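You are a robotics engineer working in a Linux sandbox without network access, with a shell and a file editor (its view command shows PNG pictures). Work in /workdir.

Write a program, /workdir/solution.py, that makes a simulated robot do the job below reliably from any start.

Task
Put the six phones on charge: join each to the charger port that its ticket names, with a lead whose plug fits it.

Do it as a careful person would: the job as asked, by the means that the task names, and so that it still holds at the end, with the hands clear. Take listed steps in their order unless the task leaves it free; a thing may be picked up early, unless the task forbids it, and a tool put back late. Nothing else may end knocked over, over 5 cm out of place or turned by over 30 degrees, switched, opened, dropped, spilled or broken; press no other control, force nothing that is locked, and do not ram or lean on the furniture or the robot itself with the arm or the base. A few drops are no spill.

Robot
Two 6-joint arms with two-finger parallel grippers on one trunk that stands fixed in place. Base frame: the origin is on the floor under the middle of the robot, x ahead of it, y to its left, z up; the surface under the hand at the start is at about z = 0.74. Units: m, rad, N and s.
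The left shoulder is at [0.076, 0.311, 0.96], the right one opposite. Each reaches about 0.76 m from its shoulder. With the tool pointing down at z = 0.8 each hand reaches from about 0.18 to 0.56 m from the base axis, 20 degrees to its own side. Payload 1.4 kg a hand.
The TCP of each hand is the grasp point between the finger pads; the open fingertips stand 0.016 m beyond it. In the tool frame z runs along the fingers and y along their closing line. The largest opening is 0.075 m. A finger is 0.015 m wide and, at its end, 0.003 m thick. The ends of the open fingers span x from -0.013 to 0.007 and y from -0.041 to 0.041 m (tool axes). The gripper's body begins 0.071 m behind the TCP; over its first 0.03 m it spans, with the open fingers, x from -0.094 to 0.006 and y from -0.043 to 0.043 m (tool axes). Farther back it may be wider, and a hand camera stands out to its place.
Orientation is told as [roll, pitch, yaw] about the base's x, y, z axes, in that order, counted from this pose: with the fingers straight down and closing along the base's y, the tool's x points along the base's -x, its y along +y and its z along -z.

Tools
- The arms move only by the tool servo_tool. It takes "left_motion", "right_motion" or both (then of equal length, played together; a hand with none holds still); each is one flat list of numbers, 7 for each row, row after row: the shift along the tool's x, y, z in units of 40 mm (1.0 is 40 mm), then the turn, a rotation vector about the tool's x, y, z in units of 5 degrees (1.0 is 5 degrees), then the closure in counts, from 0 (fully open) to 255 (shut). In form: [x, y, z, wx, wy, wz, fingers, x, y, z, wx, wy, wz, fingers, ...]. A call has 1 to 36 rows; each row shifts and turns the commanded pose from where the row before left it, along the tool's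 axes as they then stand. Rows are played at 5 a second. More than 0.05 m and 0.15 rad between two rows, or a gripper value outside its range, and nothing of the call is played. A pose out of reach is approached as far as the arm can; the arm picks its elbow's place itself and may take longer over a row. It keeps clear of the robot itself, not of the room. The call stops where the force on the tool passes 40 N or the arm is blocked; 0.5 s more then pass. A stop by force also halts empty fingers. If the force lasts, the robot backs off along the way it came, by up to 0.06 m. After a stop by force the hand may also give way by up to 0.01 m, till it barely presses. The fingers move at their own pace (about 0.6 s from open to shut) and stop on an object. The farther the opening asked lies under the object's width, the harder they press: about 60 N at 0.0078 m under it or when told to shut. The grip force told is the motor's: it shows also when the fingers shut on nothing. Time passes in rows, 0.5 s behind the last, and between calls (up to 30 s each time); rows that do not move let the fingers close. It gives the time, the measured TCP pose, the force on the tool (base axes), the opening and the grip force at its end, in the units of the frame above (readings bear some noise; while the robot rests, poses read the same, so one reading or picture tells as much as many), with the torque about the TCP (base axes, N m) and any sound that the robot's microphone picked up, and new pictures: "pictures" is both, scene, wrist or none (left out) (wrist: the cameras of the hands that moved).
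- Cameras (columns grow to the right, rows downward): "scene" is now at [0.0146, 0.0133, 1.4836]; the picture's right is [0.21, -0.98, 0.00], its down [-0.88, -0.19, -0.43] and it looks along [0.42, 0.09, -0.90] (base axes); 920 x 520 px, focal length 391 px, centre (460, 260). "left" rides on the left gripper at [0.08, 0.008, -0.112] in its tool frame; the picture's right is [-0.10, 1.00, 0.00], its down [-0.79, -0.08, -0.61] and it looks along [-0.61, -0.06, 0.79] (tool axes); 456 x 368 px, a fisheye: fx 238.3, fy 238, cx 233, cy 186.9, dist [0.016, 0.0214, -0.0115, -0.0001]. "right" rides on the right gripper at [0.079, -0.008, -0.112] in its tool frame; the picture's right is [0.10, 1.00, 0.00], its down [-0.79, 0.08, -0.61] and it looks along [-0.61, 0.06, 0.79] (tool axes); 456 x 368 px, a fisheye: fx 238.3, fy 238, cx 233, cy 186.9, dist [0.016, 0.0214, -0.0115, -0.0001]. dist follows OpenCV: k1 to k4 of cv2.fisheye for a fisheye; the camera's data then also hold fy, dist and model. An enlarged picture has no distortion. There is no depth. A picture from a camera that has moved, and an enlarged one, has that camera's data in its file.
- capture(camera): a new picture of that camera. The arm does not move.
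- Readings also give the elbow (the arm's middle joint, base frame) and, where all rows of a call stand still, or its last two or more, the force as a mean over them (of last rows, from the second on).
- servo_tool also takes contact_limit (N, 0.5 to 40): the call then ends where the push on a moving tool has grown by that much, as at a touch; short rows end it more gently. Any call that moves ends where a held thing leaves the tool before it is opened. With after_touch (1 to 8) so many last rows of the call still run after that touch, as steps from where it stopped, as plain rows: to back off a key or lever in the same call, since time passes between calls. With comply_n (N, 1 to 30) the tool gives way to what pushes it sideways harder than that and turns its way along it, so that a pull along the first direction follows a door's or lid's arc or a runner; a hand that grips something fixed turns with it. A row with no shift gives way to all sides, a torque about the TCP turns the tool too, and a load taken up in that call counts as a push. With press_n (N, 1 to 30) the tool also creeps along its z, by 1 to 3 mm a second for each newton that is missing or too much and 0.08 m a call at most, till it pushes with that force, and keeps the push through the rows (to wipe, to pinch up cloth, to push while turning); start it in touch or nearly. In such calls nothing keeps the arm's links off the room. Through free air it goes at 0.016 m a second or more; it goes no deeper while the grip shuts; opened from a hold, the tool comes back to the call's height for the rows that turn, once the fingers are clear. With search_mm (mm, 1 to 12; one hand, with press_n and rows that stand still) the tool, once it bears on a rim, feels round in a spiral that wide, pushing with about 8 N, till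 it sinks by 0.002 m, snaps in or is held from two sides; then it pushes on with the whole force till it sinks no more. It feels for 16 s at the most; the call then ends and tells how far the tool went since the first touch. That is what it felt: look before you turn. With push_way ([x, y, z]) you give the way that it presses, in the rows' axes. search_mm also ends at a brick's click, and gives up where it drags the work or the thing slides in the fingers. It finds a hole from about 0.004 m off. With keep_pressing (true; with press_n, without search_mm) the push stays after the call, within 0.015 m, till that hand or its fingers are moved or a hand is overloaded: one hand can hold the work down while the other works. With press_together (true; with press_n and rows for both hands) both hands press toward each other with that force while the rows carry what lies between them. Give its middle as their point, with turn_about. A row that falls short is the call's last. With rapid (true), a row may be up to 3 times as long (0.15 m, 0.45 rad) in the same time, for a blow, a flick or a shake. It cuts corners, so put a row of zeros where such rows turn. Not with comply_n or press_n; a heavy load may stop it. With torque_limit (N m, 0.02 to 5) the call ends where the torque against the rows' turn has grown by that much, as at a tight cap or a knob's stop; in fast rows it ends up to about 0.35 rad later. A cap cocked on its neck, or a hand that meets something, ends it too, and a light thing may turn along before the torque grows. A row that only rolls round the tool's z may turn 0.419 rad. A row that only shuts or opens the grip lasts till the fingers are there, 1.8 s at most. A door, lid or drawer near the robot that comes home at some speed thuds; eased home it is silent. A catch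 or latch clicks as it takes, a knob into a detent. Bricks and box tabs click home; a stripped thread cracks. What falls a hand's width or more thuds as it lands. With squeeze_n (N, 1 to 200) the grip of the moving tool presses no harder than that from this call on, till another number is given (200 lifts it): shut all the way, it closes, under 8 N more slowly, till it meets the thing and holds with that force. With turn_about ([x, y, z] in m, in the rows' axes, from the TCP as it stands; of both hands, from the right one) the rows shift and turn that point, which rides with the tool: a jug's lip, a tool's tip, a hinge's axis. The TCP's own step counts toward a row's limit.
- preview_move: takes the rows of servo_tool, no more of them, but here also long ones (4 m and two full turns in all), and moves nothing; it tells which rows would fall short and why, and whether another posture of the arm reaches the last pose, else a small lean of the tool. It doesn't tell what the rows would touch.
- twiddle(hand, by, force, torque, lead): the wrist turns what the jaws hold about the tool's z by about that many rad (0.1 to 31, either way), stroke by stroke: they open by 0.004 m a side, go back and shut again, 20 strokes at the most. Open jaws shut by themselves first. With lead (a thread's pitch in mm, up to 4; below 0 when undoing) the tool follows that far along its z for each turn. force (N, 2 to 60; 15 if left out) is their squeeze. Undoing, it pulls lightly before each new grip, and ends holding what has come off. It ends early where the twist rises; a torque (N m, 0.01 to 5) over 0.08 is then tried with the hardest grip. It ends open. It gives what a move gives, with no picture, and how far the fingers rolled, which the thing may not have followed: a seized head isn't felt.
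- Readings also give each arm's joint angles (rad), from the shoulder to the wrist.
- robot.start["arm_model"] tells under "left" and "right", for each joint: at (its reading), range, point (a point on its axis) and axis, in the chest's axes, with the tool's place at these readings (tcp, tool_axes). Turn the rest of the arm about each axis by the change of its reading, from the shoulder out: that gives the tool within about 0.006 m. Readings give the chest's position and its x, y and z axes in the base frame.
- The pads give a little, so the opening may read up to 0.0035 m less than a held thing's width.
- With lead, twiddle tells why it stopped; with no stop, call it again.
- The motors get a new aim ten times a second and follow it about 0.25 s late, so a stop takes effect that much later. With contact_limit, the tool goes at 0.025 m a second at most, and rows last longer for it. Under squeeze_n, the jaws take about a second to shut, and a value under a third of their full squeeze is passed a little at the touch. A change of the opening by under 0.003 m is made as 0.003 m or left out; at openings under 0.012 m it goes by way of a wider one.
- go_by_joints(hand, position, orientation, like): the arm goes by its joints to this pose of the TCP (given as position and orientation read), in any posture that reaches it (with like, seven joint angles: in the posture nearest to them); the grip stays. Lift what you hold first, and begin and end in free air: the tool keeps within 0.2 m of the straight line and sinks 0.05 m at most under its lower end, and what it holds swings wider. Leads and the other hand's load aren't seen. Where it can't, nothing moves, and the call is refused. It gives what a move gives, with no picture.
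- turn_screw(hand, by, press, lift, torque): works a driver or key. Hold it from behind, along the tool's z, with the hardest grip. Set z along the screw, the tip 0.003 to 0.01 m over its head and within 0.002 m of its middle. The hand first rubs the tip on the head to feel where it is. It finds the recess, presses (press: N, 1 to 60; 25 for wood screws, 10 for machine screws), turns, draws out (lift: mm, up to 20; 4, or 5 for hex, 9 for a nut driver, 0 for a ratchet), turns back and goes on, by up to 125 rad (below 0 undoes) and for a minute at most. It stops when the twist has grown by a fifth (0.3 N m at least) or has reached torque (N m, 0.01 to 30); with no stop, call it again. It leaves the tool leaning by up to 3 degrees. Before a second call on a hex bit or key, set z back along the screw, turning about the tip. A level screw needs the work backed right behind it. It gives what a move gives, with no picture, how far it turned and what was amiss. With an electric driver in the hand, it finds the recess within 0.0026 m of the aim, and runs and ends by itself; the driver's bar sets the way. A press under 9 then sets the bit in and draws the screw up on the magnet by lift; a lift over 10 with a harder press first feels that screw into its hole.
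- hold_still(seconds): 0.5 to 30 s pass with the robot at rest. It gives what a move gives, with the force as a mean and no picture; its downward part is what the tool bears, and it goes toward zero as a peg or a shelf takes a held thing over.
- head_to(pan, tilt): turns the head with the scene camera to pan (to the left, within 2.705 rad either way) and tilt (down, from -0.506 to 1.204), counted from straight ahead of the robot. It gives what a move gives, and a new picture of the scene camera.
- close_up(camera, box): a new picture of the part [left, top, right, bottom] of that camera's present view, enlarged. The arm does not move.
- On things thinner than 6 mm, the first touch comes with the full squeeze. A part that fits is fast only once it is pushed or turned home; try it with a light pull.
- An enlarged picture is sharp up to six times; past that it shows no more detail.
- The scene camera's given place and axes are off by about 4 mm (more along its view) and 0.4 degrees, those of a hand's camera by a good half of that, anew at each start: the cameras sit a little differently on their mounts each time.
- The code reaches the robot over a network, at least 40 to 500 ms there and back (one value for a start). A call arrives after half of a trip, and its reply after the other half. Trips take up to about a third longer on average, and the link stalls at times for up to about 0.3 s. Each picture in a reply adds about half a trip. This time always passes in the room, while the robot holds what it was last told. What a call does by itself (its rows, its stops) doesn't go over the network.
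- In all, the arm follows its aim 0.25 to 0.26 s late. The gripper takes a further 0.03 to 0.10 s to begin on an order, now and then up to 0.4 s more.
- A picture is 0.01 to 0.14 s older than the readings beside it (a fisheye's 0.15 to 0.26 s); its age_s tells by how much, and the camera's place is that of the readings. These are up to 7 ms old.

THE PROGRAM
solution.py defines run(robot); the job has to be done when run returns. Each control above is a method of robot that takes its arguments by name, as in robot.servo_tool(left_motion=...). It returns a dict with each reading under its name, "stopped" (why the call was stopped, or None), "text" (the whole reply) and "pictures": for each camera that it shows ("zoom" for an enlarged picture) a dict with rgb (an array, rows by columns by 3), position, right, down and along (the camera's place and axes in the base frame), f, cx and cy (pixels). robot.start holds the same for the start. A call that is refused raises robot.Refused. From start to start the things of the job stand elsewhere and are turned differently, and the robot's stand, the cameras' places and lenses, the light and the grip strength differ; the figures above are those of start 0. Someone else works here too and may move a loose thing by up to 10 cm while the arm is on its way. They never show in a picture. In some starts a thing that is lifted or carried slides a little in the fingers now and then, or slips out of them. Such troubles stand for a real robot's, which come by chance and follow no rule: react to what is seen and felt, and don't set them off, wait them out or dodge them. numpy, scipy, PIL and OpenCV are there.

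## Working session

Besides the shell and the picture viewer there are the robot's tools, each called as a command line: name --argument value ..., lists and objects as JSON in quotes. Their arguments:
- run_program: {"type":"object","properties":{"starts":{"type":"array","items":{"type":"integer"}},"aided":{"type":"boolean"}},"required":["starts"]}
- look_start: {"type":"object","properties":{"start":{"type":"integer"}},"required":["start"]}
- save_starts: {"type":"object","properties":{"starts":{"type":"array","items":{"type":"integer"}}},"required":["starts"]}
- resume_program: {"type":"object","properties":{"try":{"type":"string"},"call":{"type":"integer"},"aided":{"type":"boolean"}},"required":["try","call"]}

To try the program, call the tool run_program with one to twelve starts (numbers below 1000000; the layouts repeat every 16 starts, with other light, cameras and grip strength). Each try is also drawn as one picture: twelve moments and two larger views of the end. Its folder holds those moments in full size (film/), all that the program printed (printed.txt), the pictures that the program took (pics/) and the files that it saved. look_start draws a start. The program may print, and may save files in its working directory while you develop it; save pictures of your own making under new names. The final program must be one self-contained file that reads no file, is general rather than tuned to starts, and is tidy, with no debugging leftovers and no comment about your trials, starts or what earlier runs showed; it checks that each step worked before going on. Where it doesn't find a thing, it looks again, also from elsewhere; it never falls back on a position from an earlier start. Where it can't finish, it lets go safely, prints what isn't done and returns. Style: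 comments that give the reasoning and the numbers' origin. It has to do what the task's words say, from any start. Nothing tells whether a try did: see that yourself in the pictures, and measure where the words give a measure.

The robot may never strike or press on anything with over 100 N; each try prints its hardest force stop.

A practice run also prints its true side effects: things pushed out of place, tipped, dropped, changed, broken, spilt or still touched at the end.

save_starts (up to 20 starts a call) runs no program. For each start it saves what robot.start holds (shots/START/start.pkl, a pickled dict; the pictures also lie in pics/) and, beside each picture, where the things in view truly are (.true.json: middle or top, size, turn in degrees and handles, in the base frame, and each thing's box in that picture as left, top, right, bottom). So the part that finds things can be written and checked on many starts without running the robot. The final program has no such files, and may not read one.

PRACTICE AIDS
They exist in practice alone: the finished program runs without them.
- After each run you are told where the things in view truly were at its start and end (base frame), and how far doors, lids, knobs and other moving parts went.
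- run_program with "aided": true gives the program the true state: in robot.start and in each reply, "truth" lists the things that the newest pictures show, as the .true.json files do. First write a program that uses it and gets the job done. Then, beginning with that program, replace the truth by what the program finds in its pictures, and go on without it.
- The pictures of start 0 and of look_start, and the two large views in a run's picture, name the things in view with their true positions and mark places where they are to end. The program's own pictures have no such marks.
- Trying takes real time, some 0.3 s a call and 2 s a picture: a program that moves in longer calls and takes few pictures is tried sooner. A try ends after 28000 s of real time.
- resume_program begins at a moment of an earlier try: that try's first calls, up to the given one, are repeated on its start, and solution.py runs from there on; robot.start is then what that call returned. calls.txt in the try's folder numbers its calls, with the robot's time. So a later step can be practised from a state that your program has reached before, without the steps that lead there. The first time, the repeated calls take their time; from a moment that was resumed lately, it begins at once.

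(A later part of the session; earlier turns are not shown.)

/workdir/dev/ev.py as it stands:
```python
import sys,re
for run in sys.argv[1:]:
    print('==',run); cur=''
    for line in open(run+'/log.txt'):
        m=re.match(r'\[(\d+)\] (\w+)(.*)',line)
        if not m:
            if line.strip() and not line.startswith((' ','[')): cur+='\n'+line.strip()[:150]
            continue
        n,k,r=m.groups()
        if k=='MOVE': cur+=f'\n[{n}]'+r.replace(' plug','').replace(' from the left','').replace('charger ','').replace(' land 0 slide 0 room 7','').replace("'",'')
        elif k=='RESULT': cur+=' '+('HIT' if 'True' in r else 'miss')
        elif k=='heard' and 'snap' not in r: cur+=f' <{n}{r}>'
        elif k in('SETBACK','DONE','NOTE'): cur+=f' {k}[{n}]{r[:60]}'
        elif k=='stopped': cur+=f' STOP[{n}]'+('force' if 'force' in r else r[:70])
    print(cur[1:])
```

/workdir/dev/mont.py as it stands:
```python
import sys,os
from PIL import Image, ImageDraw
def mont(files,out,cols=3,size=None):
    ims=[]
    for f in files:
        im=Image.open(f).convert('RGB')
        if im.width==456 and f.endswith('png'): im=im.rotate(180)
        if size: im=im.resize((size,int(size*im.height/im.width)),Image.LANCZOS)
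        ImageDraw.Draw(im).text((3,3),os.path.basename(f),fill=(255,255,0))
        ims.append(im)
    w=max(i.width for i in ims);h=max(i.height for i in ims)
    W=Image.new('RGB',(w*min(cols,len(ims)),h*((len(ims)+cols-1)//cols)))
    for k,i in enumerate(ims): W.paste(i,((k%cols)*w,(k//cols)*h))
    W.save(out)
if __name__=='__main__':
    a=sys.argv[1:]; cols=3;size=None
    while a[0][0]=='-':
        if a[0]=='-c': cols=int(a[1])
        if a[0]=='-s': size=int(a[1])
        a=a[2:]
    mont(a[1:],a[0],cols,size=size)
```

```bash
cd /workdir && python3 dev/ev.py runs/028_start4 runs/028_start6 runs/028_start7 | cut -c1-220
```

```text
== runs/028_start4
[45] teal small [-43. 154.] 24 phone 1 [l] q1.50  HIT
[84] teal wide [-52. 195.] -28 port 2 [l] q1.49  HIT
[121] brown wide [ -30. -190.] -9 port 3 [r] q1.49  HIT
[158] brown pin [ -35. -230.] -20 phone 6 [r] q1.45  miss HIT
[201] white small [ -93. -108.] -2 phone 4 [l, r] q1.49  HIT
[239] white wide [-94. -66.] -4 port 1 [l, r] q1.42 land 6 slide 0 room 7  HIT
[278] pink small [-107.    4.] 3 phone 3 [l, r] q1.49 land 0 slide 1 room 7  HIT
[318] pink wide [-92.  56.] -52 port 6 [l] q1.48 land -39 slide 60 room 3  HIT
[359] black wide [-66. 273.] -7 port 4 [l] q1.42  HIT
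[397] black pin [-32. 227.] 68 phone 2 [l] q1.45  HIT
[431] yellow wide [ -92. -304.] 6 port 5 [r] q1.34 land -15 slide 31 room 7  HIT
[473] yellow small [ -84. -340.] -38 phone 5 [r] q1.50 land -30 slide 0 room 7  HIT DONE[513] 12
== runs/028_start6
[45] brown pin [ -77. -182.] 0 phone 6 [r] q1.49  HIT
[78] brown wide [ -79. -140.] 2 port 3 [l, r] q1.49  HIT
[117] black wide [-50. 349.] 10 port 4 [l] q1.45 land 0 slide 9 room 7  HIT
[155] black pin [-40. 286.] 52 phone 2 [l] q1.46  miss miss miss miss SETBACK[252] the black pin plug does not go into phone 2 from the left
[263] black pin [-114.  257.] 45 phone 2 [l] q1.47  HIT
[301] teal small [-38. 126.] 24 phone 1 [l] q1.49  HIT
[338] teal wide [-56. 163.] 27 port 2 [l] q1.48  HIT
[375] white wide [-54. -55.] -22 port 1 [l, r] q1.49  HIT NOTE[413] askew charger port 3 brown wide plug
[413] brown wide reseat port 3 [left] SETBACK[417] the brown wide plug is not where it was seen NOTE[424] askew charger port 3 brown wide plug
[424] brown wide reseat port 3 [left] SETBACK[428] the brown wide plug is not where it was seen NOTE[435] askew charger port 3 brown wide plug
[435] brown wide reseat port 3 [left] SETBACK[439] the brown wide plug is not where it was seen NOTE[446] askew charger port 3 brown wide plug
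[446] brown wide reseat port 3 [left] SETBACK[450] the brown wide plug is not where it was seen NOTE[457] askew charger port 3 brown wide plug
[457] brown wide reseat port 3 [left] SETBACK[461] the brown wide plug is not where it was seen NOTE[468] askew charger port 3 brown wide plug
[468] brown wide reseat port 3 [left] SETBACK[472] the brown wide plug is not where it was seen NOTE[479] askew charger port 3 brown wide plug
[479] brown wide reseat port 3 [left] SETBACK[483] the brown wide plug is not where it was seen NOTE[490] askew charger port 3 brown wide plug
[490] brown wide reseat port 3 [left] SETBACK[494] the brown wide plug is not where it was seen NOTE[501] askew charger port 3 brown wide plug
[501] brown wide reseat port 3 [left] SETBACK[505] the brown wide plug is not where it was seen
[512] white small [-66. -95.] -23 phone 4 [l, r] q1.49  HIT
[550] pink wide [-97.  98.] 41 port 6 [l, r] q1.25 land 0 slide 28 room -1  NOTE[550] tow left [-117.   81.] [-50. -14.] NOTE[557] tow grip 1.3
[566] pink small [-77.  63.] 42 phone 3 [l, r] q1.21 land -6 slide 23 room 4  miss HIT
[625] pink wide [-45. 202.] 57 port 6 [l] q1.48 land 0 slide 0 room -14  NOTE[625] tow right [-95.  49.] [  2. -52.] NOTE[632] tow grip 2.0 NOTE[641] askew charger port 1 white wide plug
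[641] white wide reseat port 1 [left] <651 pop> miss HIT
[698] pink wide [-72. 178.] 48 port 6 [l] q1.49 land 18 slide 0 room 6  miss HIT
[752] yellow small [-128. -284.] 25 phone 5 [r] q1.47  HIT
[789] yellow wide [-127. -227.] 4 port 5 [r] q1.49 land -6 slide 18 room 7  HIT DONE[831] 12
== runs/028_start7
[45] white wide [-90. -11.] -31 port 1 [l, r] q1.48  HIT
[82] white small [-110.  -47.] -33 phone 4 [l, r] q1.47  HIT
[120] black pin [-110.  273.] 27 phone 2 [l] q1.47  HIT
[159] black wide [-131.  312.] 19 port 4 [l] q1.46  HIT
[199] teal small [-39. 128.] 29 phone 1 [l] q1.50  HIT
[238] teal wide [-69. 166.] 12 port 2 [l] q1.44 land 21 slide 0 room 1  STOP[252]: stopped in row 6 (left hand): the held thing left the tool; the comm SETBACK[252] the arm was stopped
[263] teal wide [-65. 181.] 14 port 2 [l] q1.41 land 0 slide 0 room -2  HIT
[304] yellow wide [ -87. -225.] -22 port 5 [r] q1.50  HIT
[342] yellow small [ -97. -269.] -28 phone 5 [r] q1.50  HIT
[380] brown wide [ -61. -130.] -52 port 3 [l, r] q0.71 land 3 slide 0 room -2  NOTE[380] tow right [-113. -101.] [-38. -30.] NOTE[387] tow grip 3.1
[396] brown pin [ -84. -131.] -12 phone 6 [l, r] q1.03 land -42 slide 75 room 1  SETBACK[408] the fingers closed on something else than the brown pin plu
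[416] brown pin [ -74. -135.] -9 phone 6 [r] q1.15 land 21 slide 0 room 1  HIT
[450] brown wide [ -54. -112.] 84 port 3 [r] q1.19 land -12 slide 0 room 2  HIT
[489] pink wide [-97. 128.] 16 port 6 [l] q1.33 land 21 slide 0 room 5  HIT NOTE[529] askew phone 1 from the left teal small plug
[529] teal small reseat phone 1 [left] <540 pop> miss miss miss miss SETBACK[597] the teal small plug does not go into phone 1 from the left
[608] pink small [-38. 181.] 74 phone 3 [l] q1.50  HIT
[647] teal small [-121.  336.] 23 phone 1 [l] q1.50  miss miss miss miss SETBACK[703] the teal small plug does not go into phone 1 from the left
[714] teal small [-127.  368.] 36 phone 1 [l] q1.50  miss miss miss STOP[790]: stopped in row 9 (left hand): the arm was blocked; the commanded pos miss SETBACK[791] the teal small plug does not go into phone 1 from the 
[802] teal small [-106.  331.] 4 phone 1 [l] q1.50  NOTE[802] tow left [-130.  329.] [-51.  -9.] STOP[809]: stopped in row 2 (left hand): the held thing left the tool; the comm NOTE[809] tow grip 3.1
[818] teal small [-163.  334.] 29 phone 1 [l] q1.50  miss HIT DONE[882] 12
```

```bash
cd /workdir && grep -h '] mat' runs/02[78]*/log.txt | tr '\n' ' '; echo; grep -E '^\[(127|197|208)\] see' runs/028_start8/log.txt;  grep -E '^\[(413|417|831)\] (see|at charger port 3)' runs/028_start6/log.txt; ls runs/028_start8/ov | sed -n 1,3p; python3 dev/mont.py -c 4 v/a.png runs/028_start8/ov/0127*plug.jpg runs/028_start8/ov/0197*plug.jpg runs/028_start8/ov/0208*plug.jpg runs/028_start6/ov/0417*plug.jpg runs/028_start8/ov/004[01]*loc.jpg runs/028_start8/ov/003[89]*loc.jpg runs/028_start8/ov/002[01]*loc.jpg; cat dev/dbg.py
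```

```text
[23] mat [ 95.17 100.15 100.69] [37] mat [69.3  75.82 77.18] [23] mat [80.23 81.95 80.63] [37] mat [96.   97.12 95.8 ] [23] mat [89.56 73.88 75.  ] [37] mat [95.69 92.92 91.1 ] [23] mat [97.34 93.22 99.6 ] [37] mat [ 97.   102.93 106.93] [23] mat [80.99 82.74 81.42] [38] mat [89.8  91.03 89.61] [23] mat [112.68 110.62 108.38] [38] mat [102.75 106.73 110.85] [23] mat [112.43  87.22  98.35] [38] mat [132.83 131.53 129.03] [23] mat [90.09 69.77 77.2 ] [38] mat [91.74 91.7  92.74] [23] mat [80.1  73.51 77.89] [38] mat [105.39 101.19  99.85] [23] mat [69.07 56.56 66.44] [38] mat [88.59 78.83 63.29] 
[127] see white small plug share 0.02 [ 0.   -5.93 -0.05  0.16 -0.03  1.79]
[197] see brown pin plug share 0.02 [ 0.64 -0.96  0.1  -0.01  0.23  0.96]
[208] see brown wide plug share 0.02 [-0.43  0.06 -0.1  -0.01 -0.03  0.94]
[413] at charger port 3 brown wide plug 1.00 x -0.3 a -6.7
[417] see brown wide plug share 0.00 [0. 0. 0. 0. 0. 0.]
[831] at charger port 3 brown wide plug 1.00 x -1.1 a 0.6
0011a_plan.jpg
0014a_loc.jpg
0016a_loc.jpg
"""Overlays and logs (development only)."""
import sol, cv2, numpy as np, os
from sol import *
np.set_printoptions(precision=2,suppress=True,linewidth=200)
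state=dict(robot=None,dir='ov',save=True,verbose=True)
def n(): return getattr(state['robot'],'n',0)
def dbg(*a): print(f'[{n()}]',*a,file=state.get('log'),flush=True)
def save(tag,im,flip):
    if not state['save']: return
    os.makedirs(state['dir'],exist_ok=True)
    im=im.clip(0,255).astype(np.uint8)
    if flip: im=im[::-1,::-1]
    k=0
    while os.path.exists(f"{state['dir']}/{n():04d}{'abcdefghijklmnopqrstuvwxyz'[k%26]*(1+k//26)}_{tag}.jpg"): k+=1
    cv2.imwrite(f"{state['dir']}/{n():04d}{'abcdefghijklmnopqrstuvwxyz'[k%26]*(1+k//26)}_{tag}.jpg",im[...,::-1],[cv2.IMWRITE_JPEG_QUALITY,93,cv2.IMWRITE_JPEG_SAMPLING_FACTOR,cv2.IMWRITE_JPEG_SAMPLING_FACTOR_444])
def dots(im,uv,col,r=1.0):
    for u,v in uv:
        if abs(u)<5000 and abs(v)<5000: cv2.circle(im,(int(round(u*8)),int(round(v*8))),int(r*8),col,-1,cv2.LINE_AA,3)
def show(tag,*a):
    if tag=='locate':
        arm,view,station,hidden,before,doubt,count,share=a
        tp=arm.pose[:3,3]; d=view.pose@inverse(before); S=np.c_[np.eye(3),np.cross(tp,np.eye(3))]
        if state['verbose']: dbg('locate',arm.side,'at',tp.round(0),'n',count,'share %.2f'%share,'d',carry(d,tp)-tp,as_six(d)[3:]/DEG,'sig',np.sqrt(np.diag(S@doubt@S.T)))
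        im=view.rgb.clip(0,255).astype(np.uint8); m=view.cover(arm.fingers()+list(hidden))
        cv2.drawContours(im,cv2.findContours(m,cv2.RETR_LIST,cv2.CHAIN_APPROX_NONE)[0],-1,(0,200,255),1)
        dots(im,view.project(station.edges()[:,:3]),(255,0,255)); save('loc',im,True)
    elif tag=='plug':
        view,pose,pts,agree=a
        if view.size[0]>500 and not state.get('scene'): return
        im=view.rgb.clip(0,255).astype(np.uint8); uv=view.project(carry(pose,pts))
        if len(pts): dots(im,uv[agree],(0,255,0),.7); dots(im,uv[~agree],(255,0,0),.7)
        save('plug',im,view.size[0]<500)
    elif tag=='image': save(a[0],a[1],False)
def install(robot,**kw):
    state.update(robot=robot,**kw); sol.DBG=dbg; sol.SHOW=showTraceback (most recent call last):
  File "/workdir/dev/mont.py", line 21, in <module>
    mont(a[1:],a[0],cols,size=size)
    ~~~~^^^^^^^^^^^^^^^^^^^^^^^^^^^
  File "/workdir/dev/mont.py", line 6, in mont
    im=Image.open(f).convert('RGB')
       ~~~~~~~~~~^^^
    fp = builtins.open(filename, "rb")
FileNotFoundError: [Errno 2] No such file or directory: 'runs/028_start8/ov/004[01]*loc.jpg'
```

View /workdir/v/a.png

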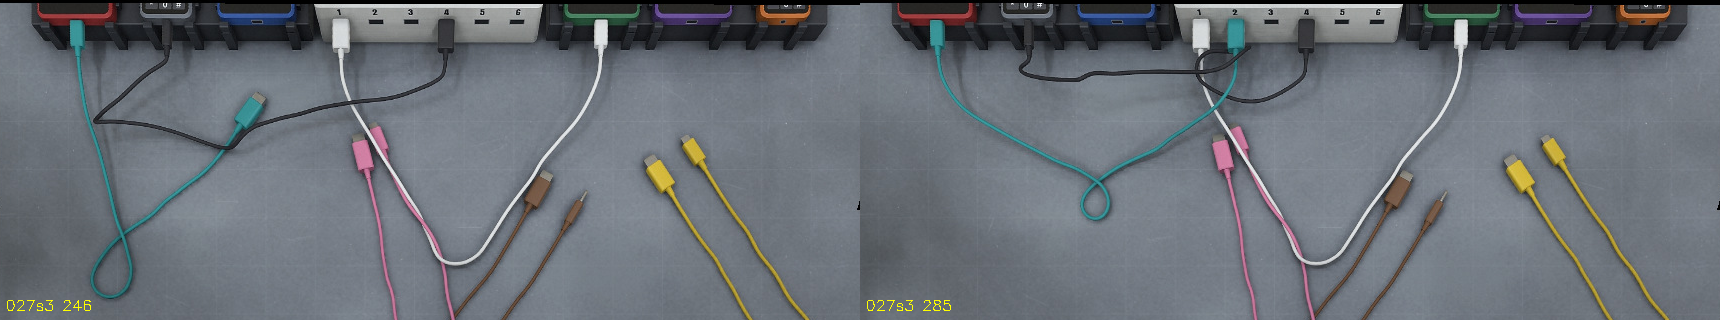

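```bash
cd /workdir && cat > dev/seg.py <<'E'
import sys,re
run,a,b=sys.argv[1],int(sys.argv[2]),int(sys.argv[3]); pat=sys.argv[4] if len(sys.argv)>4 else r'see|grip|in hand|room|before|pushed|RESULT|SETB|stopped|askew'
for l in open(f'/workdir/runs/{run.replace("s","_start")}/log.txt'):
    m=re.match(r'\[(\d+)\] (.*)',l)
    if m and a<=int(m[1])<=b and re.match(pat,m[2]): print(re.sub(r'(\.\d\d)\d+',r'\1',re.sub(r' +',' ',l.strip()))[:150])
E
python3 dev/seg.py 028s7 529 529 'at phone 1'; python3 dev/seg.py 028s7 529 882 'see|grip|in hand|room|RESULT'; echo; python3 dev/seg.py 028s7 199 238 'see|grip|in hand|room|RESULT'
```

```text
[529] at phone 1 from the left teal small plug 1.00 x 0.0 a 4.4
[533] see teal small plug share 1.00 [-0.6 -0.51 0.33 0.08 1.32 -0.15]
[535] see teal small plug share 0.92 [-0.19 0.23 0.2 -0.2 0.16 -0.08]
[537] grip 11.2
[538] in hand share 0.88 [-0.67 0.09 -0.66 -0.39 -0.41 0.04] [0.88]
[542] in hand share 0.55 [-0.71 0.04 0.22 0.03 3.03 -0.11] [0.55]
[542] room 10.43 tilt 34.05 roll 0.26
[554] RESULT teal small plug 0 [ 9.19 -0.39 1.99] False
[558] in hand share 0.54 [-0.75 0.04 0.24 0. 2.8 -0.1 ] [0.54]
[558] room 10.33 tilt 33.82 roll 0.29
[570] RESULT teal small plug 1 [ 9.94 -3.21 4. ] False
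[574] in hand share 0.53 [-0.72 0.04 0.13 0.04 2.59 -0.09] [0.53]
[574] room 10.39 tilt 33.61 roll 0.25
[585] RESULT teal small plug 2 [9.54 0.43 1.92] False
[589] in hand share 0.50 [-0.59 0.05 0.05 0.05 2.86 -0.06] [0.5]
[589] room 10.68 tilt 33.87 roll 0.24
[596] RESULT teal small plug 3 [9.7 0.46 3.13] False
[612] see pink small plug share 1.00 [-1.65 -0.89 -0.33 0.96 3.12 -0.7 ]
[614] see pink small plug share 1.00 [-0.87 0.71 -0.76 -0.12 0.17 -0.31]
[618] grip 11.2
[619] in hand share 0.87 [ 1.92 -0.05 0.45 0.55 -4.28 -0.34] [0.87]
[623] in hand share 0.82 [ 0.22 -0.06 -0.05 0.2 -0.32 -0.12] [0.82]
[623] room 15.62 tilt 31.87 roll -0.07
[637] RESULT pink small plug 0 [ 6.71 0.65 -0.65] True
[651] see teal small plug share 1.00 [-0.61 0.1 0.56 -4.92 0.24 -0.72]
[653] see teal small plug share 0.61 [-0.61 1.43 -0.11 -1.7 -0.45 0.08]
[657] grip 11.2
[658] in hand share 0.49 [ 3.23 -0.07 0.32 -0.53 -1.8 1.1 ] [0.49]
[662] in hand share 0.64 [ 1.31 0.05 0.55 -1.45 -3.74 0.5 ] [0.64]
[662] room 20.10 tilt 25.59 roll 1.87
[669] RESULT teal small plug 0 [8.59 0.33 1.06] False
[673] in hand share 0.64 [ 1.04 0.01 0.67 -1.17 -3.62 0.48] [0.64]
[673] room 19.98 tilt 25.71 roll 1.58
[680] RESULT teal small plug 1 [8.2 0.76 1.06] False
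[684] in hand share 0.65 [ 0.8 -0.04 0.74 -1.02 -3.52 0.41] [0.65]
[684] room 19.88 tilt 25.81 roll 1.43
[691] RESULT teal small plug 2 [ 7.88 -0.06 1.11] False
[695] in hand share 0.65 [ 0.71 -0.06 0.77 -0.87 -3.51 0.35] [0.65]
[695] room 19.86 tilt 25.81 roll 1.29
[702] RESULT teal small plug 3 [7.85 1.11 1.28] False
[718] see teal small plug share 1.00 [-1.99 -0.96 0.03 -4.82 0.68 -0.52]
[720] see teal small plug share 0.67 [-0.39 0.12 -0.05 -1.44 0.11 -0.15]
[724] grip 11.2
[725] in hand share 0.31 [ 3.17 0.12 -0.08 0.13 -0.22 -0.59] [0.31]
[729] in hand share 0.51 [ 0.9 0.03 1.65 -1.59 -5.12 0.4 ] [0.51]
[729] room 18.57 tilt 26.98 roll 1.43
[736] RESULT teal small plug 0 [7.25 0.12 1.07] False
[740] in hand share 0.60 [ 0.42 -0.03 1.73 -1.41 -4.74 0.57] [0.6]
[740] room 18.01 tilt 27.36 roll 1.25
[747] RESULT teal small plug 1 [6.92 1.09 0.16] False
[751] in hand share 0.56 [ 0.24 -0.03 1.84 -1.25 -4.81 0.72] [0.56]
[751] room 17.79 tilt 27.30 roll 1.08
[765] RESULT teal small plug 2 [ 1.88 1.22 -0.03] False
[769] in hand share 0.46 [ 0.97 -0.07 2.38 -1.66 -6.11 -0.18] [0.46]
[769] room 17.81 tilt 25.97 roll 1.54
[790] RESULT teal small plug 3 [4.23 3.1 5.31] False
[822] see teal small plug share 1.00 [-0.54 -0. 0.68 -4.94 0.19 -0.63]
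[824] see teal small plug share 0.71 [-0.89 0.97 -0.5 -1.9 -0.27 -0.1 ]
[828] grip 11.2
[829] in hand share 0.68 [ 3.51 0.12 0.77 -3.53 -2.33 -0.65] [0.68]
[833] in hand share 0.57 [ 0.22 -0.04 0.09 -2.23 -1.3 0.48] [0.57]
[833] room 18.52 tilt 27.96 roll 5.85
[849] RESULT teal small plug 0 [ 4.2 1.89 -0.8 ] False
[853] in hand share 0.76 [ 0.23 -0.14 0.76 -2.29 -3.17 -0.06] [0.76]
[853] room 18.24 tilt 26.04 roll 5.94
[872] RESULT teal small plug 1 [ 8.64 -1.52 1.23] True

[203] see teal small plug share 1.00 [-1.07 -0.21 -0.32 0.47 0.86 -0.07]
[205] see teal small plug share 0.95 [-0.69 -0.33 -0.69 0.18 0.17 -0.1 ]
[209] grip 11.2
[210] in hand share 0.87 [ 1.99 -0.02 0.41 0.21 -1.61 -0.21] [0.87]
[214] in hand share 0.68 [ 0.1 -0.03 -0.01 0.18 -0.25 -0.07] [0.68]
[214] room 14.70 tilt 30.43 roll -0.32
[228] RESULT teal small plug 0 [6.43 1.06 0.4 ] True
```

```bash
cd /workdir && python3 dev/seg.py 028s7 540 566 'locate|before|scrub|pushed'; ls runs/028_start7/ov | awk '$0>"0529" && $0<"0560"' | tr '\n' ' '
```

```text
[544] locate left at [-44. 338. 38.] n 32 share 0.74 d [-0.28 0.07 -0.36] [-0.02 0.07 0.02] sig [1.21 1.14 1.17]
[546] locate left at [-31. 341. 38.] n 12 share 0.40 d [ 0. 0. -0.] [0. 0. 0.] sig [1.14 0.99 1.16]
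[546] before [-6.99 0.98 -4.04]
[548] scrub 2.5 -2.6 [ 0.55 2.25 -1.45] [3.5 0.8 0. ]
[549] scrub -2.5 -2.0 [ 1.36 -1.63 -0.94] [ 3.5 -0.8 -0.17]
[550] scrub 2.5 -1.4 [ 1.06 1.83 -0.72] [ 3.5 0.84 -0.33]
[551] scrub -2.5 -0.8 [ 1.25 -2.59 -0.3 ] [ 3.5 -0.93 -0.43]
[552] scrub 2.5 -0.2 [1.06 1.18 0.06] [ 3.5 0.94 -0.51]
[553] scrub -2.5 0.4 [ 9.69 -4.63 5.55] [ 3.5 -0.92 -0.55]
[554] pushed 21.0 [ 9.19 -0.39 1.99]
[560] locate left at [-41. 339. 39.] n 37 share 0.76 d [-0.38 -0.16 -0.61] [-0.14 0.03 0.05] sig [1.2 1.14 1.16]
[562] locate left at [-29. 341. 38.] n 11 share 0.37 d [ 0. 0. -0.] [0. 0. 0.] sig [1.13 0.98 1.15]
[562] before [-5.69 0.83 -4.09]
[564] scrub 2.9 -2.6 [ 0.6 1.7 -1.51] [3.5 0.8 0. ]
[565] scrub -2.9 -2.0 [ 1.5 -2.19 -1.4 ] [ 3.5 -0.8 -0.16]
[566] scrub 2.9 -1.4 [ 1.01 1.95 -0.86] [ 3.5 0.98 -0.25]
0529a_plan.jpg 0532a_loc.jpg 0533a_plug.jpg 0535a_plug.jpg 0538a_plug.jpg 0542a_plug.jpg 0544a_loc.jpg 0546a_loc.jpg 0558a_plug.jpg 
```

```bash
cd /workdir && o=runs/028_start7/ov; python3 dev/mont.py -c 5 v/a.png $o/0214a* $o/0216a* $o/0218a* $o/0533a* $o/0538a* $o/0542a* $o/0544a* $o/0546a* $o/0653a* $o/0658a* $o/0662a* $o/0664a* $o/0666a* $o/0729a* $o/0733a*; python3 dev/seg.py 028s7 662 680 'locate|before|scrub|pushed'
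```

```text
[664] locate left at [-53. 339. 40.] n 16 share 0.52 d [-0.18 0.13 -0.23] [-0.01 0.04 0.04] sig [1.17 1.07 1.07]
[666] locate left at [-35. 340. 43.] n 13 share 0.45 d [ 2.29 -1.11 2.3 ] [-0.05 -0.47 -0.15] sig [1.13 0.99 1.1 ]
[666] before [-3.4 -0.25 -0.61]
[668] scrub 2.5 -2.6 [9.03 3.86 2.68] [3.5 0.8 0. ]
[669] pushed 21.0 [8.59 0.33 1.06]
[675] locate left at [-53. 339. 40.] n 17 share 0.50 d [-0.47 -0.13 -0.49] [-0.13 0.08 0.08] sig [1.17 1.07 1.06]
[677] locate left at [-33. 341. 43.] n 12 share 0.41 d [ 2.11 -1.32 2.06] [-0.07 -0.42 -0.14] sig [1.12 0.84 1.1 ]
[677] before [-2.14 -0.19 -0.31]
[679] scrub 2.9 -2.6 [8.56 5.7 2.51] [3.5 0.8 0. ]
[680] pushed 22.0 [8.2 0.76 1.06]
```

View /workdir/v/a.png

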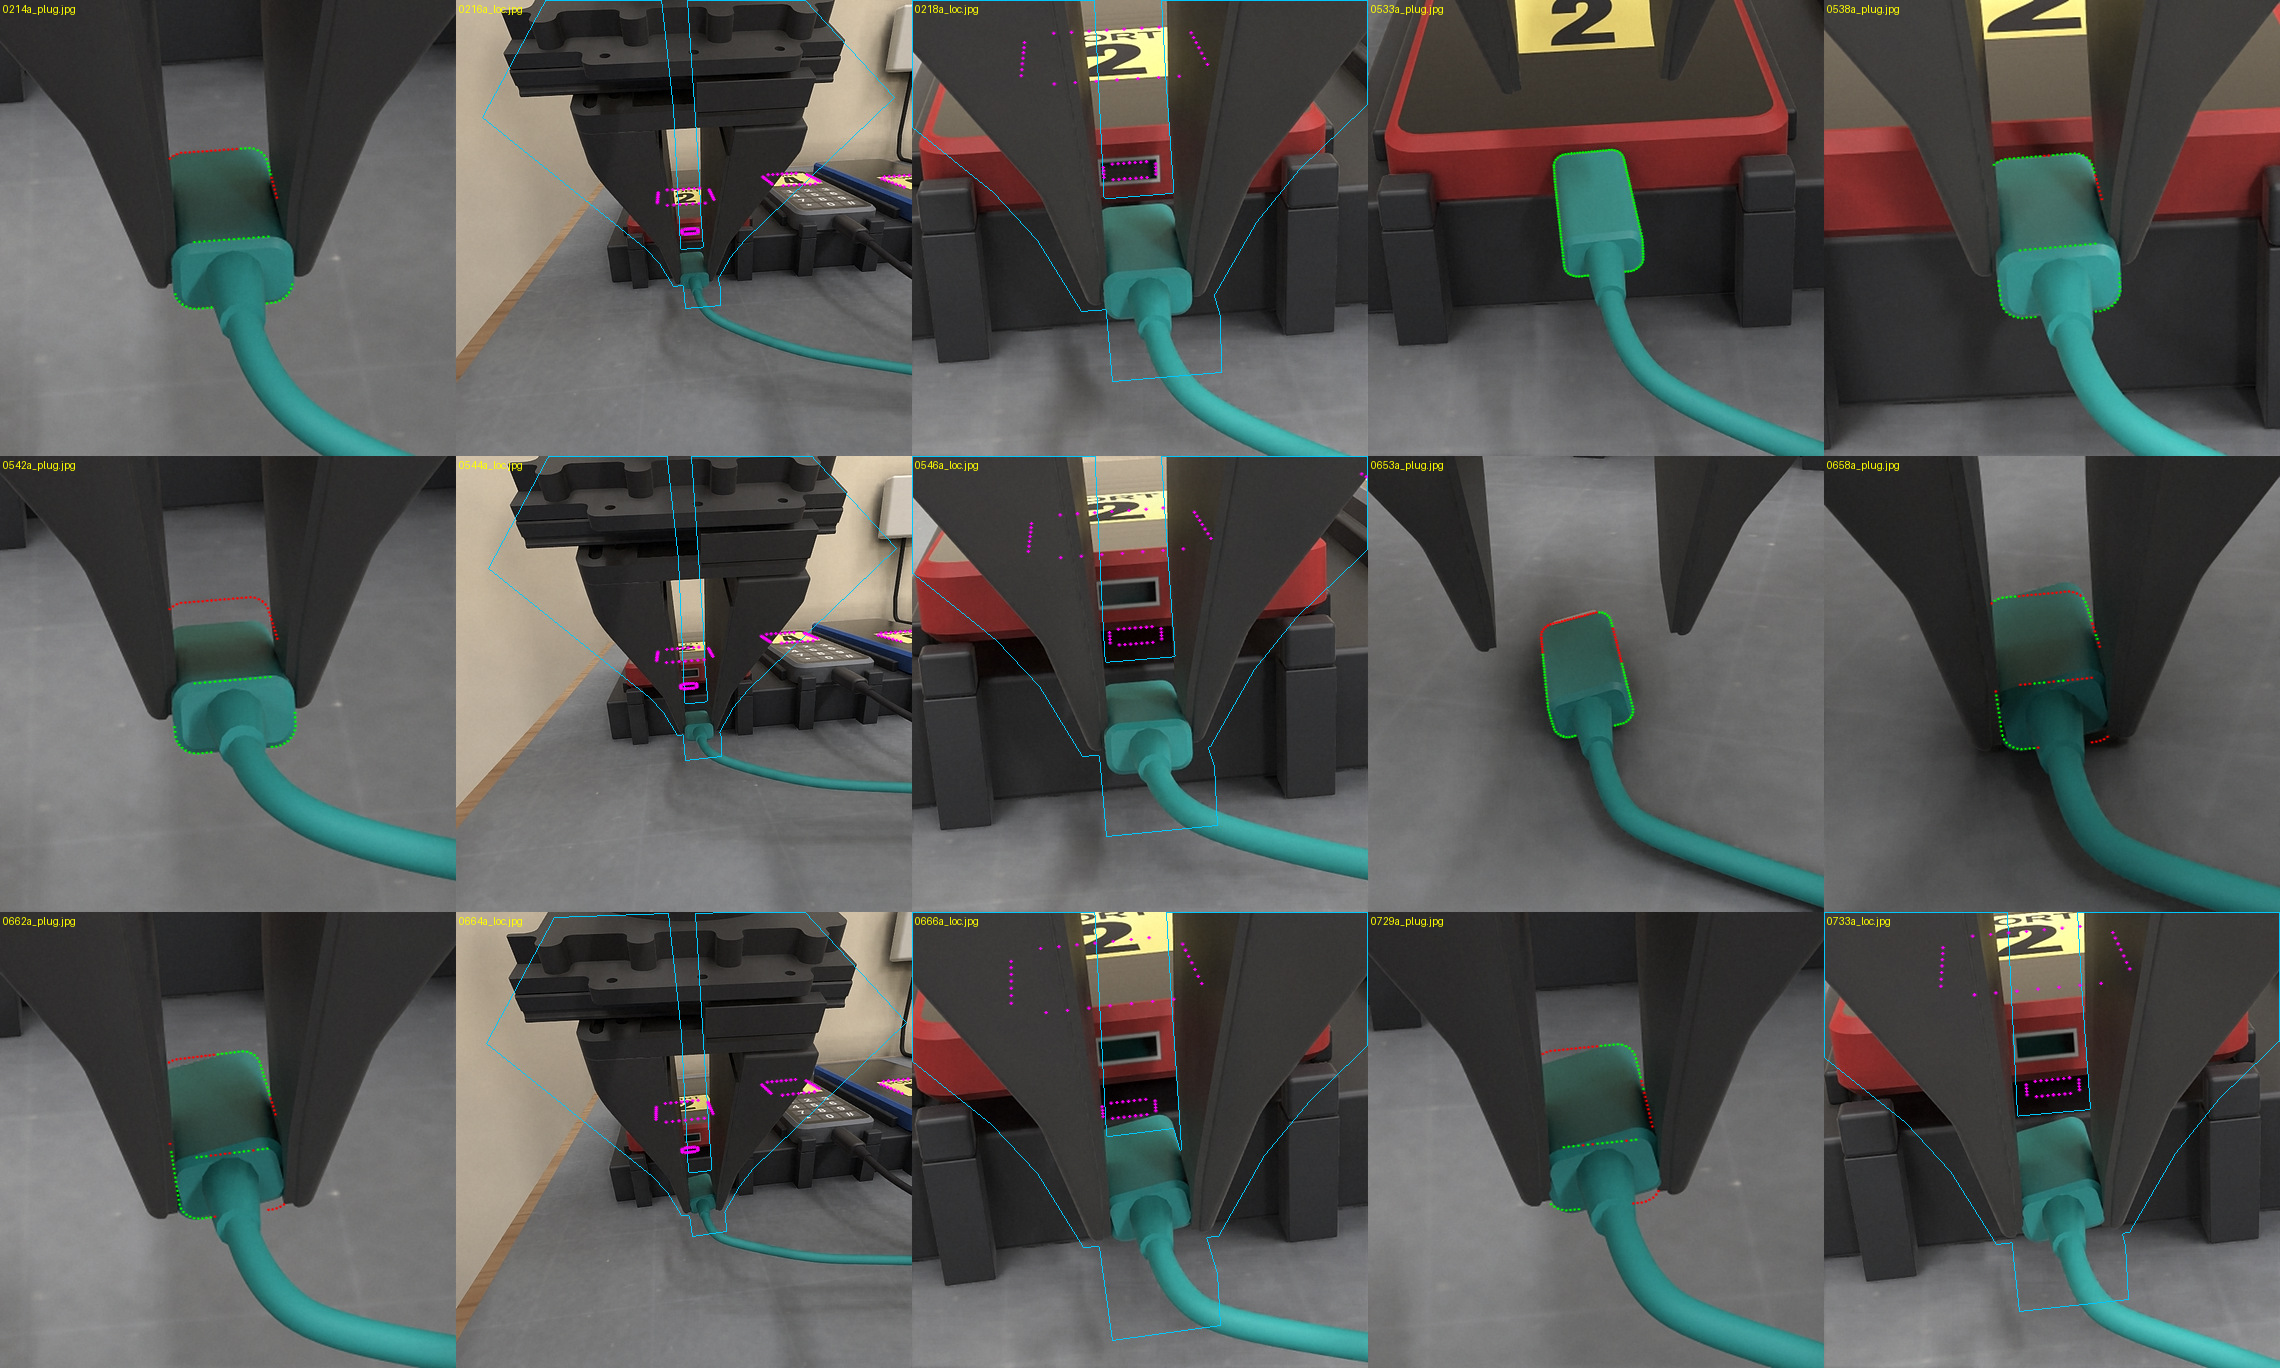

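```bash
cd /workdir && python3 dev/seg.py 028s5 45 146 'grip|in hand|room|RESULT'; python3 dev/seg.py 028s5 457 600 'grip|in hand|room|RESULT';  python3 dev/seg.py 028s6 155 300 'grip|in hand|room|RESULT'; python3 dev/seg.py 028s1 199 342 'at charger port 6|grip|in hand|room|RESULT'; ls runs/028_start5/ov | awk '$0>"0050" && $0<"0070" || $0>"0465" && $0<"0495" || $0>"0535" && $0<"0550"' | tr '\n' ' '; ls runs/028_start6/ov | awk '$0>"0160" && $0<"0180"' | tr '\n' ' '; ls runs/028_start1/ov | awk '$0>"0203" && $0<"0220"' | tr '\n' ' '
```

```text
[55] grip 14.8
[56] in hand share 0.96 [ 1.08 -0.01 -0.29 -0.11 -0.6 -0.06] [0.96]
[60] in hand share 0.56 [ 0.67 -0.02 -0.22 -0. -0.31 0.08] [0.56]
[60] room 13.43 tilt 30.01 roll 0.03
[75] RESULT teal wide plug 0 [ 1.77 2.42 -0.35] False
[79] in hand share 0.53 [ 0.67 -0.01 0.24 0.04 -1.73 0.15] [0.53]
[79] room 12.42 tilt 28.59 roll -0.02
[98] RESULT teal wide plug 1 [ 5.65 -0.5 3.78] False
[102] in hand share 0.47 [-0.29 -0.01 0.56 -0.33 0.24 0.08] [0.47]
[102] room 11.86 tilt 30.56 roll 0.34
[113] RESULT teal wide plug 2 [ 1.77 1.25 -1.4 ] False
[117] in hand share 0.44 [-0.19 -0.01 0.58 -0.19 0.12 0.07] [0.44]
[117] room 11.97 tilt 30.45 roll 0.19
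[136] RESULT teal wide plug 3 [10.33 0.29 3.35] True
[467] grip 7.2
[468] in hand share 0.91 [ 0.07 -0.14 -0.21 0.44 -1.3 -0.22] [0.91 0.88 0.78 0.69]
[473] in hand share 0.87 [ 0.01 -0.05 -0. -10. -0.06 -0.49] [0.82 0.87 0.86 0.65]
[473] room 13.47 tilt 31.68 roll 0.04
[480] RESULT brown pin plug 0 [13.89 -0.82 0.95] False
[484] in hand share 0.65 [ -0.56 -0.2 -0.45 -14.03 1.6 -0.73] [0.63 0.65 0.59 0.57]
[484] room 12.90 tilt 33.26 roll 0.02
[491] RESULT brown pin plug 1 [24.35 -0.96 6.55] False
[495] in hand share 0.67 [ -0.54 -0.23 -0.51 -14.41 1.69 -0.74] [0.63 0.67 0.24 0.56]
[495] room 12.96 tilt 33.35 roll 0.02
[502] RESULT brown pin plug 2 [24.98 -2.36 10.3 ] False
[506] in hand share 0.65 [ -0.65 -0.17 -0.39 -14.46 1.39 -0.62] [0.63 0.65 0.19 0.54]
[506] room 12.81 tilt 33.06 roll 0.02
[513] RESULT brown pin plug 3 [30.02 0.9 11.63] False
[537] grip 7.2
[538] in hand share 0.87 [-0.7 -0.15 0.19 15.22 0.42 0.37] [0.83 0.84 0.87 0.62]
[542] in hand share 0.96 [-0.13 0.02 0.04 12.05 -0.27 -0.1 ] [0.91 0.93 0.96 0.65]
[542] room 11.82 tilt 30.69 roll 0.39
[556] RESULT black pin plug 0 [10.84 0.37 -0.09] False
[560] in hand share 0.96 [-0.16 -0.05 0.2 12.52 -0.79 -0.25] [0.92 0.88 0.96 0.65]
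[560] room 11.66 tilt 30.19 roll 0.38
[579] RESULT black pin plug 1 [12.94 -1.29 0.2 ] False
[583] in hand share 0.84 [-0.14 0.04 2.17 0.32 -5.56 -0.59] [0.84 0.79 0.8 0.69]
[583] room 9.72 tilt 25.39 roll 0.37
[590] RESULT black pin plug 2 [14.93 -2.45 2.95] True
[165] grip 7.0
[166] in hand share 0.71 [-0.33 -0.56 0.54 44.35 -2.6 -1.12] [0.51 0.62 0.51 0.71]
[170] in hand share 0.84 [ 1.46 -0.01 0.19 24.76 -1.26 0.05] [0.73 0.68 0.84 0.83]
[170] room 12.32 tilt 31.56 roll 0.42
[187] RESULT black pin plug 0 [ 9.23 -1.93 0.89] False
[191] in hand share 0.84 [ 1.22 0.19 -0.16 43.66 -0.7 0.95] [0.7 0.75 0.81 0.84]
[191] room 12.64 tilt 31.84 roll 0.39
[209] RESULT black pin plug 1 [ 8.7 -1.29 0.41] False
[213] in hand share 0.81 [ 0.8 0.09 -0.1 44.17 -0.58 0.63] [0.72 0.75 0.81 0.81]
[213] room 11.91 tilt 32.06 roll 0.38
[229] RESULT black pin plug 2 [ 8.57 -0.14 0.71] False
[233] in hand share 0.81 [ 1.41 -0.08 0.39 24.47 -1.72 -0.1 ] [0.74 0.78 0.81 0.79]
[233] room 12.05 tilt 31.16 roll 0.42
[251] RESULT black pin plug 3 [ 8.61 -0.89 0.77] False
[273] grip 7.5
[274] in hand share 0.77 [ 2.11 -0.26 0.62 21.18 -2.04 0.13] [0.62 0.62 0.77 0.75]
[278] in hand share 0.92 [ 0.18 0.13 -0.03 27.93 -0.23 0.09] [0.75 0.73 0.87 0.92]
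[278] room 15.68 tilt 30.51 roll 0.29
[291] RESULT black pin plug 0 [15.06 -0.81 1.76] True
[199] at charger port 6 pink wide plug 1.00 x -0.1 a -4.3
[207] grip 14.6
[208] in hand share 1.00 [-1.65 -0.11 -2.3 -0.25 -0.03 0.91] [1.]
[212] in hand share 0.60 [ 1.21 0.04 1.02 -1.17 1.5 -0.37] [0.6]
[212] room 6.82 tilt 31.59 roll 1.64
[225] RESULT pink wide plug 0 [ 2.07 -1.59 -1.06] False
[229] in hand share 0.62 [-0.94 0.02 -0.14 -0.33 7.77 -0.26] [0.62]
[229] room 7.46 tilt 37.87 roll 0.90
[246] RESULT pink wide plug 1 [-1.25 -1.65 -0.95] False
[250] in hand share 0.60 [ 1.13 0.05 1.02 -0.89 2.1 -0.38] [0.6]
[250] room 7.05 tilt 32.18 roll 1.38
[261] RESULT pink wide plug 2 [ 2.23 -0.27 -0.15] False
[265] in hand share 0.60 [ 0.9 0.05 1.13 -0.69 3.11 -0.46] [0.6]
[265] room 7.20 tilt 33.19 roll 1.21
[282] RESULT pink wide plug 3 [14.91 2.81 8.23] False
[294] at charger port 6 pink wide plug 0.00 x 0.0 a 0.0
[310] at charger port 6 pink wide plug 0.00 x 0.0 a 0.0
[320] grip 14.4
[321] in hand share 0.21 [ 2.04 0.06 0.86 0.29 -0.18 0.2 ] [0.21]
[325] in hand share 0.32 [ 0.04 -0.03 0.32 0.75 -1.06 0.02] [0.32]
[325] room 14.08 tilt 30.10 roll -1.20
[339] RESULT pink wide plug 0 [ 2.65 -1.54 -0.97] False
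0051a_plug.jpg 0056a_plug.jpg 0060a_plug.jpg 0062a_loc.jpg 0064a_loc.jpg 0468a_plug.jpg 0468b_plug.jpg 0468c_plug.jpg 0468d_plug.jpg 0473a_plug.jpg 0473b_plug.jpg 0473c_plug.jpg 0473d_plug.jpg 0475a_loc.jpg 0477a_loc.jpg 0484a_plug.jpg 0484b_plug.jpg 0484c_plug.jpg 0484d_plug.jpg 0486a_loc.jpg 0488a_loc.jpg 0538a_plug.jpg 0538b_plug.jpg 0538c_plug.jpg 0538d_plug.jpg 0542a_plug.jpg 0542b_plug.jpg 0542c_plug.jpg 0542d_plug.jpg 0544a_loc.jpg 0546a_loc.jpg 0161a_plug.jpg 0166a_plug.jpg 0166b_plug.jpg 0166c_plug.jpg 0166d_plug.jpg 0170a_plug.jpg 0170b_plug.jpg 0170c_plug.jpg 0170d_plug.jpg 0172a_loc.jpg 0174a_loc.jpg 0203a_plug.jpg 0205a_plug.jpg 0208a_plug.jpg 0212a_plug.jpg 0214a_loc.jpg 0216a_loc.jpg 
```

```bash
cd /workdir && o=runs/028_start5/ov; p=runs/028_start6/ov; q=runs/028_start1/ov; python3 dev/mont.py -c 5 v/a.png $o/0060a* $o/0064a* $o/0477a* $o/0488a* $o/0546a* $p/0170c* $p/0174a* $q/0203a* $q/0212a* $q/0216a*; python3 dev/seg.py 028s5 60 75 'locate|before|scrub|pushed';python3 dev/seg.py 028s5 473 491 'locate|before|scrub|pushed|heard'; python3 dev/seg.py 028s5 542 590 'before|scrub|pushed'; python3 dev/seg.py 028s6 170 187 'before|scrub|pushed'
```

```text
[62] locate left at [-54. 52. 39.] n 177 share 1.00 d [-1.46 -1.39 -0.19] [ 0.01 0.16 -0.27] sig [1.22 1.26 1.3 ]
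[64] locate left at [-39. 54. 39.] n 36 share 0.97 d [-0.34 -1.15 -0.1 ] [-0.08 0. -0.13] sig [1.1 1.12 1.26]
[64] before [-6.22 3.14 -4.16]
[66] scrub 2.5 -2.6 [ 3.27 3.28 -0.99] [3.5 0.8 0. ]
[67] scrub -2.5 -2.0 [ 1.82 -2.79 -0.4 ] [ 3.5 -0.8 -0.24]
[68] scrub 2.5 -1.4 [3.55 2.47 0.44] [ 3.5 0.68 -0.48]
[69] scrub -2.5 -0.8 [ 1.94 -1.46 -0.45] [ 3.5 -0.76 -0.76]
[70] scrub 2.5 -0.2 [3.51 2.5 0.47] [ 3.5 0.69 -0.81]
[71] scrub -2.5 0.4 [ 1.99 -1.59 -0.43] [ 3.5 -0.91 -0.91]
[72] scrub 2.5 1.0 [3.42 2.52 0.3 ] [ 3.5 0.69 -0.78]
[73] scrub -2.5 1.6 [ 1.29 -0.9 0.86] [ 3.5 -1.05 -0.68]
[74] scrub 2.5 2.2 [2.9 4.04 0.63] [ 3.5 0.68 -0.57]
[75] pushed 21.0 [ 1.77 2.42 -0.35]
[475] locate right at [ -48. -343. 41.] n 43 share 1.00 d [-0.31 -2.13 -0.12] [-0.03 -0.03 -0.3 ] sig [1.28 1.19 1.2 ]
[477] locate right at [ -40. -343. 38.] n 34 share 1.00 d [0.31 0.12 0.25] [ 0.02 -0.07 0.02] sig [1.22 0.61 1.14]
[477] before [-6.45 -0.89 -4.37]
[479] scrub 2.5 -2.6 [4.81 3.79 1.5 ] [3.5 0.8 0. ]
[480] pushed 21.0 [13.89 -0.82 0.95]
[486] locate right at [ -41. -344. 47.] n 37 share 0.90 d [ 0.01 -1.29 0.08] [ 0.02 -0.01 -0.25] sig [1.23 1.1 1.15]
[488] locate right at [ -32. -345. 47.] n 0 share 0.00 d [ 0. 0. -0.] [0. 0. 0.] sig [1.18 0.76 1.13]
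[488] before [ 1.67 -2.88 5.73]
[490] scrub 2.9 -2.6 [11.62 8.03 7.05] [3.5 0.8 0. ]
[491] pushed 22.0 [24.35 -0.96 6.55]
[546] before [-6.03 1.5 -4.57]
[548] scrub 2.5 -2.6 [ 1.82 2.04 -0.77] [3.5 0.8 0. ]
[549] scrub -2.5 -2.0 [ 2. -2.11 -0.37] [ 3.5 -0.8 -0.27]
[550] scrub 2.5 -1.4 [3.77 1.51 1.98] [ 3.5 0.87 -0.52]
[551] scrub -2.5 -0.8 [ 3.46 -3.26 1.43] [ 3.5 -0.86 -1.03]
[552] scrub 2.5 -0.2 [3.78 2.35 1.87] [ 3.5 1.02 -1.36]
[553] scrub -2.5 0.4 [ 3.77 -3.15 2.26] [ 3.5 -0.74 -1.67]
[554] scrub 2.5 1.0 [3.78 2.16 2.46] [ 3.5 1.04 -1.95]
[555] scrub -2.5 1.6 [ 3.67 -2.57 2.25] [ 3.5 -0.65 -2.17]
[556] pushed 21.0 [10.84 0.37 -0.09]
[564] before [-5. -0.11 -3.39]
[566] scrub 2.9 -2.6 [3.83 1.04 0.84] [3.5 0.8 0. ]
[567] scrub -2.9 -2.0 [ 3.65 -3.32 0.83] [ 3.5 -0.8 -0.52]
[568] scrub 2.9 -1.4 [4.1 1.75 1.82] [ 3.5 1.08 -0.94]
[569] scrub -2.9 -0.8 [ 3.77 -2.82 1.29] [ 3.5 -0.74 -1.42]
[570] scrub 2.9 -0.2 [3.98 2.05 1.86] [ 3.5 1.25 -1.74]
[571] scrub -2.9 0.4 [ 3.69 -3.07 1.93] [ 3.5 -0.75 -2.05]
[572] scrub 2.9 1.0 [4. 2.18 2.1 ] [ 3.5 1.38 -2.28]
[573] scrub -2.9 1.6 [ 3.59 -3.1 2.29] [ 3.5 -0.72 -2.44]
[574] scrub 2.9 2.2 [4. 2.05 2.1 ] [ 3.5 1.49 -2.5 ]
[575] scrub -2.9 2.8 [ 3.49 -3.17 2.59] [ 3.5 -0.69 -2.48]
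[576] scrub 2.9 3.4 [3.79 2.21 2.62] [ 3.5 1.61 -2.45]
[577] scrub -2.9 4.0 [ 3.65 -3.32 4.03] [ 3.5 -0.65 -2.34]
[578] scrub 2.9 4.6 [3.56 2.29 3.84] [ 3.5 1.72 -2.34]
[579] pushed 22.0 [12.94 -1.29 0.2 ]
[587] before [ 1.13 -0.15 9.8 ]
[589] scrub 3.3 -2.6 [13.13 1.61 5.43] [3.5 0.8 0. ]
[590] pushed 23.0 [14.93 -2.45 2.95]
[174] before [-5.35 0.28 -3.03]
[176] scrub 2.5 -2.6 [-0.13 2.8 -1.37] [3.5 0.8 0. ]
[177] scrub -2.5 -2.0 [-0.5 -1.74 -1.36] [ 3.5 -0.8 -0.18]
[178] scrub 2.5 -1.4 [ 0.1 3.4 -0.56] [ 3.5 0.76 -0.28]
[179] scrub -2.5 -0.8 [-0.47 -1.98 -0.78] [ 3.5 -0.91 -0.4 ]
[180] scrub 2.5 -0.2 [ 0.32 2.46 -0.26] [ 3.5 0.62 -0.41]
[181] scrub -2.5 0.4 [-0.13 -2.48 0.16] [ 3.5 -0.99 -0.4 ]
[182] scrub 2.5 1.0 [0.13 1.95 0.12] [ 3.5 0.63 -0.36]
[183] scrub -2.5 1.6 [-0.18 -3.22 0.86] [ 3.5 -0.99 -0.23]
[184] scrub 2.5 2.2 [0.49 1.32 0.98] [ 3.5 0.71 -0.12]
[185] scrub -2.5 2.8 [ 2.48 -3.68 3.96] [ 3.5 -0.89 0.06]
[186] scrub 2.5 3.4 [3.05 1.47 4.23] [ 3.5 0.89 -0.11]
[187] pushed 21.0 [ 9.23 -1.93 0.89]
```

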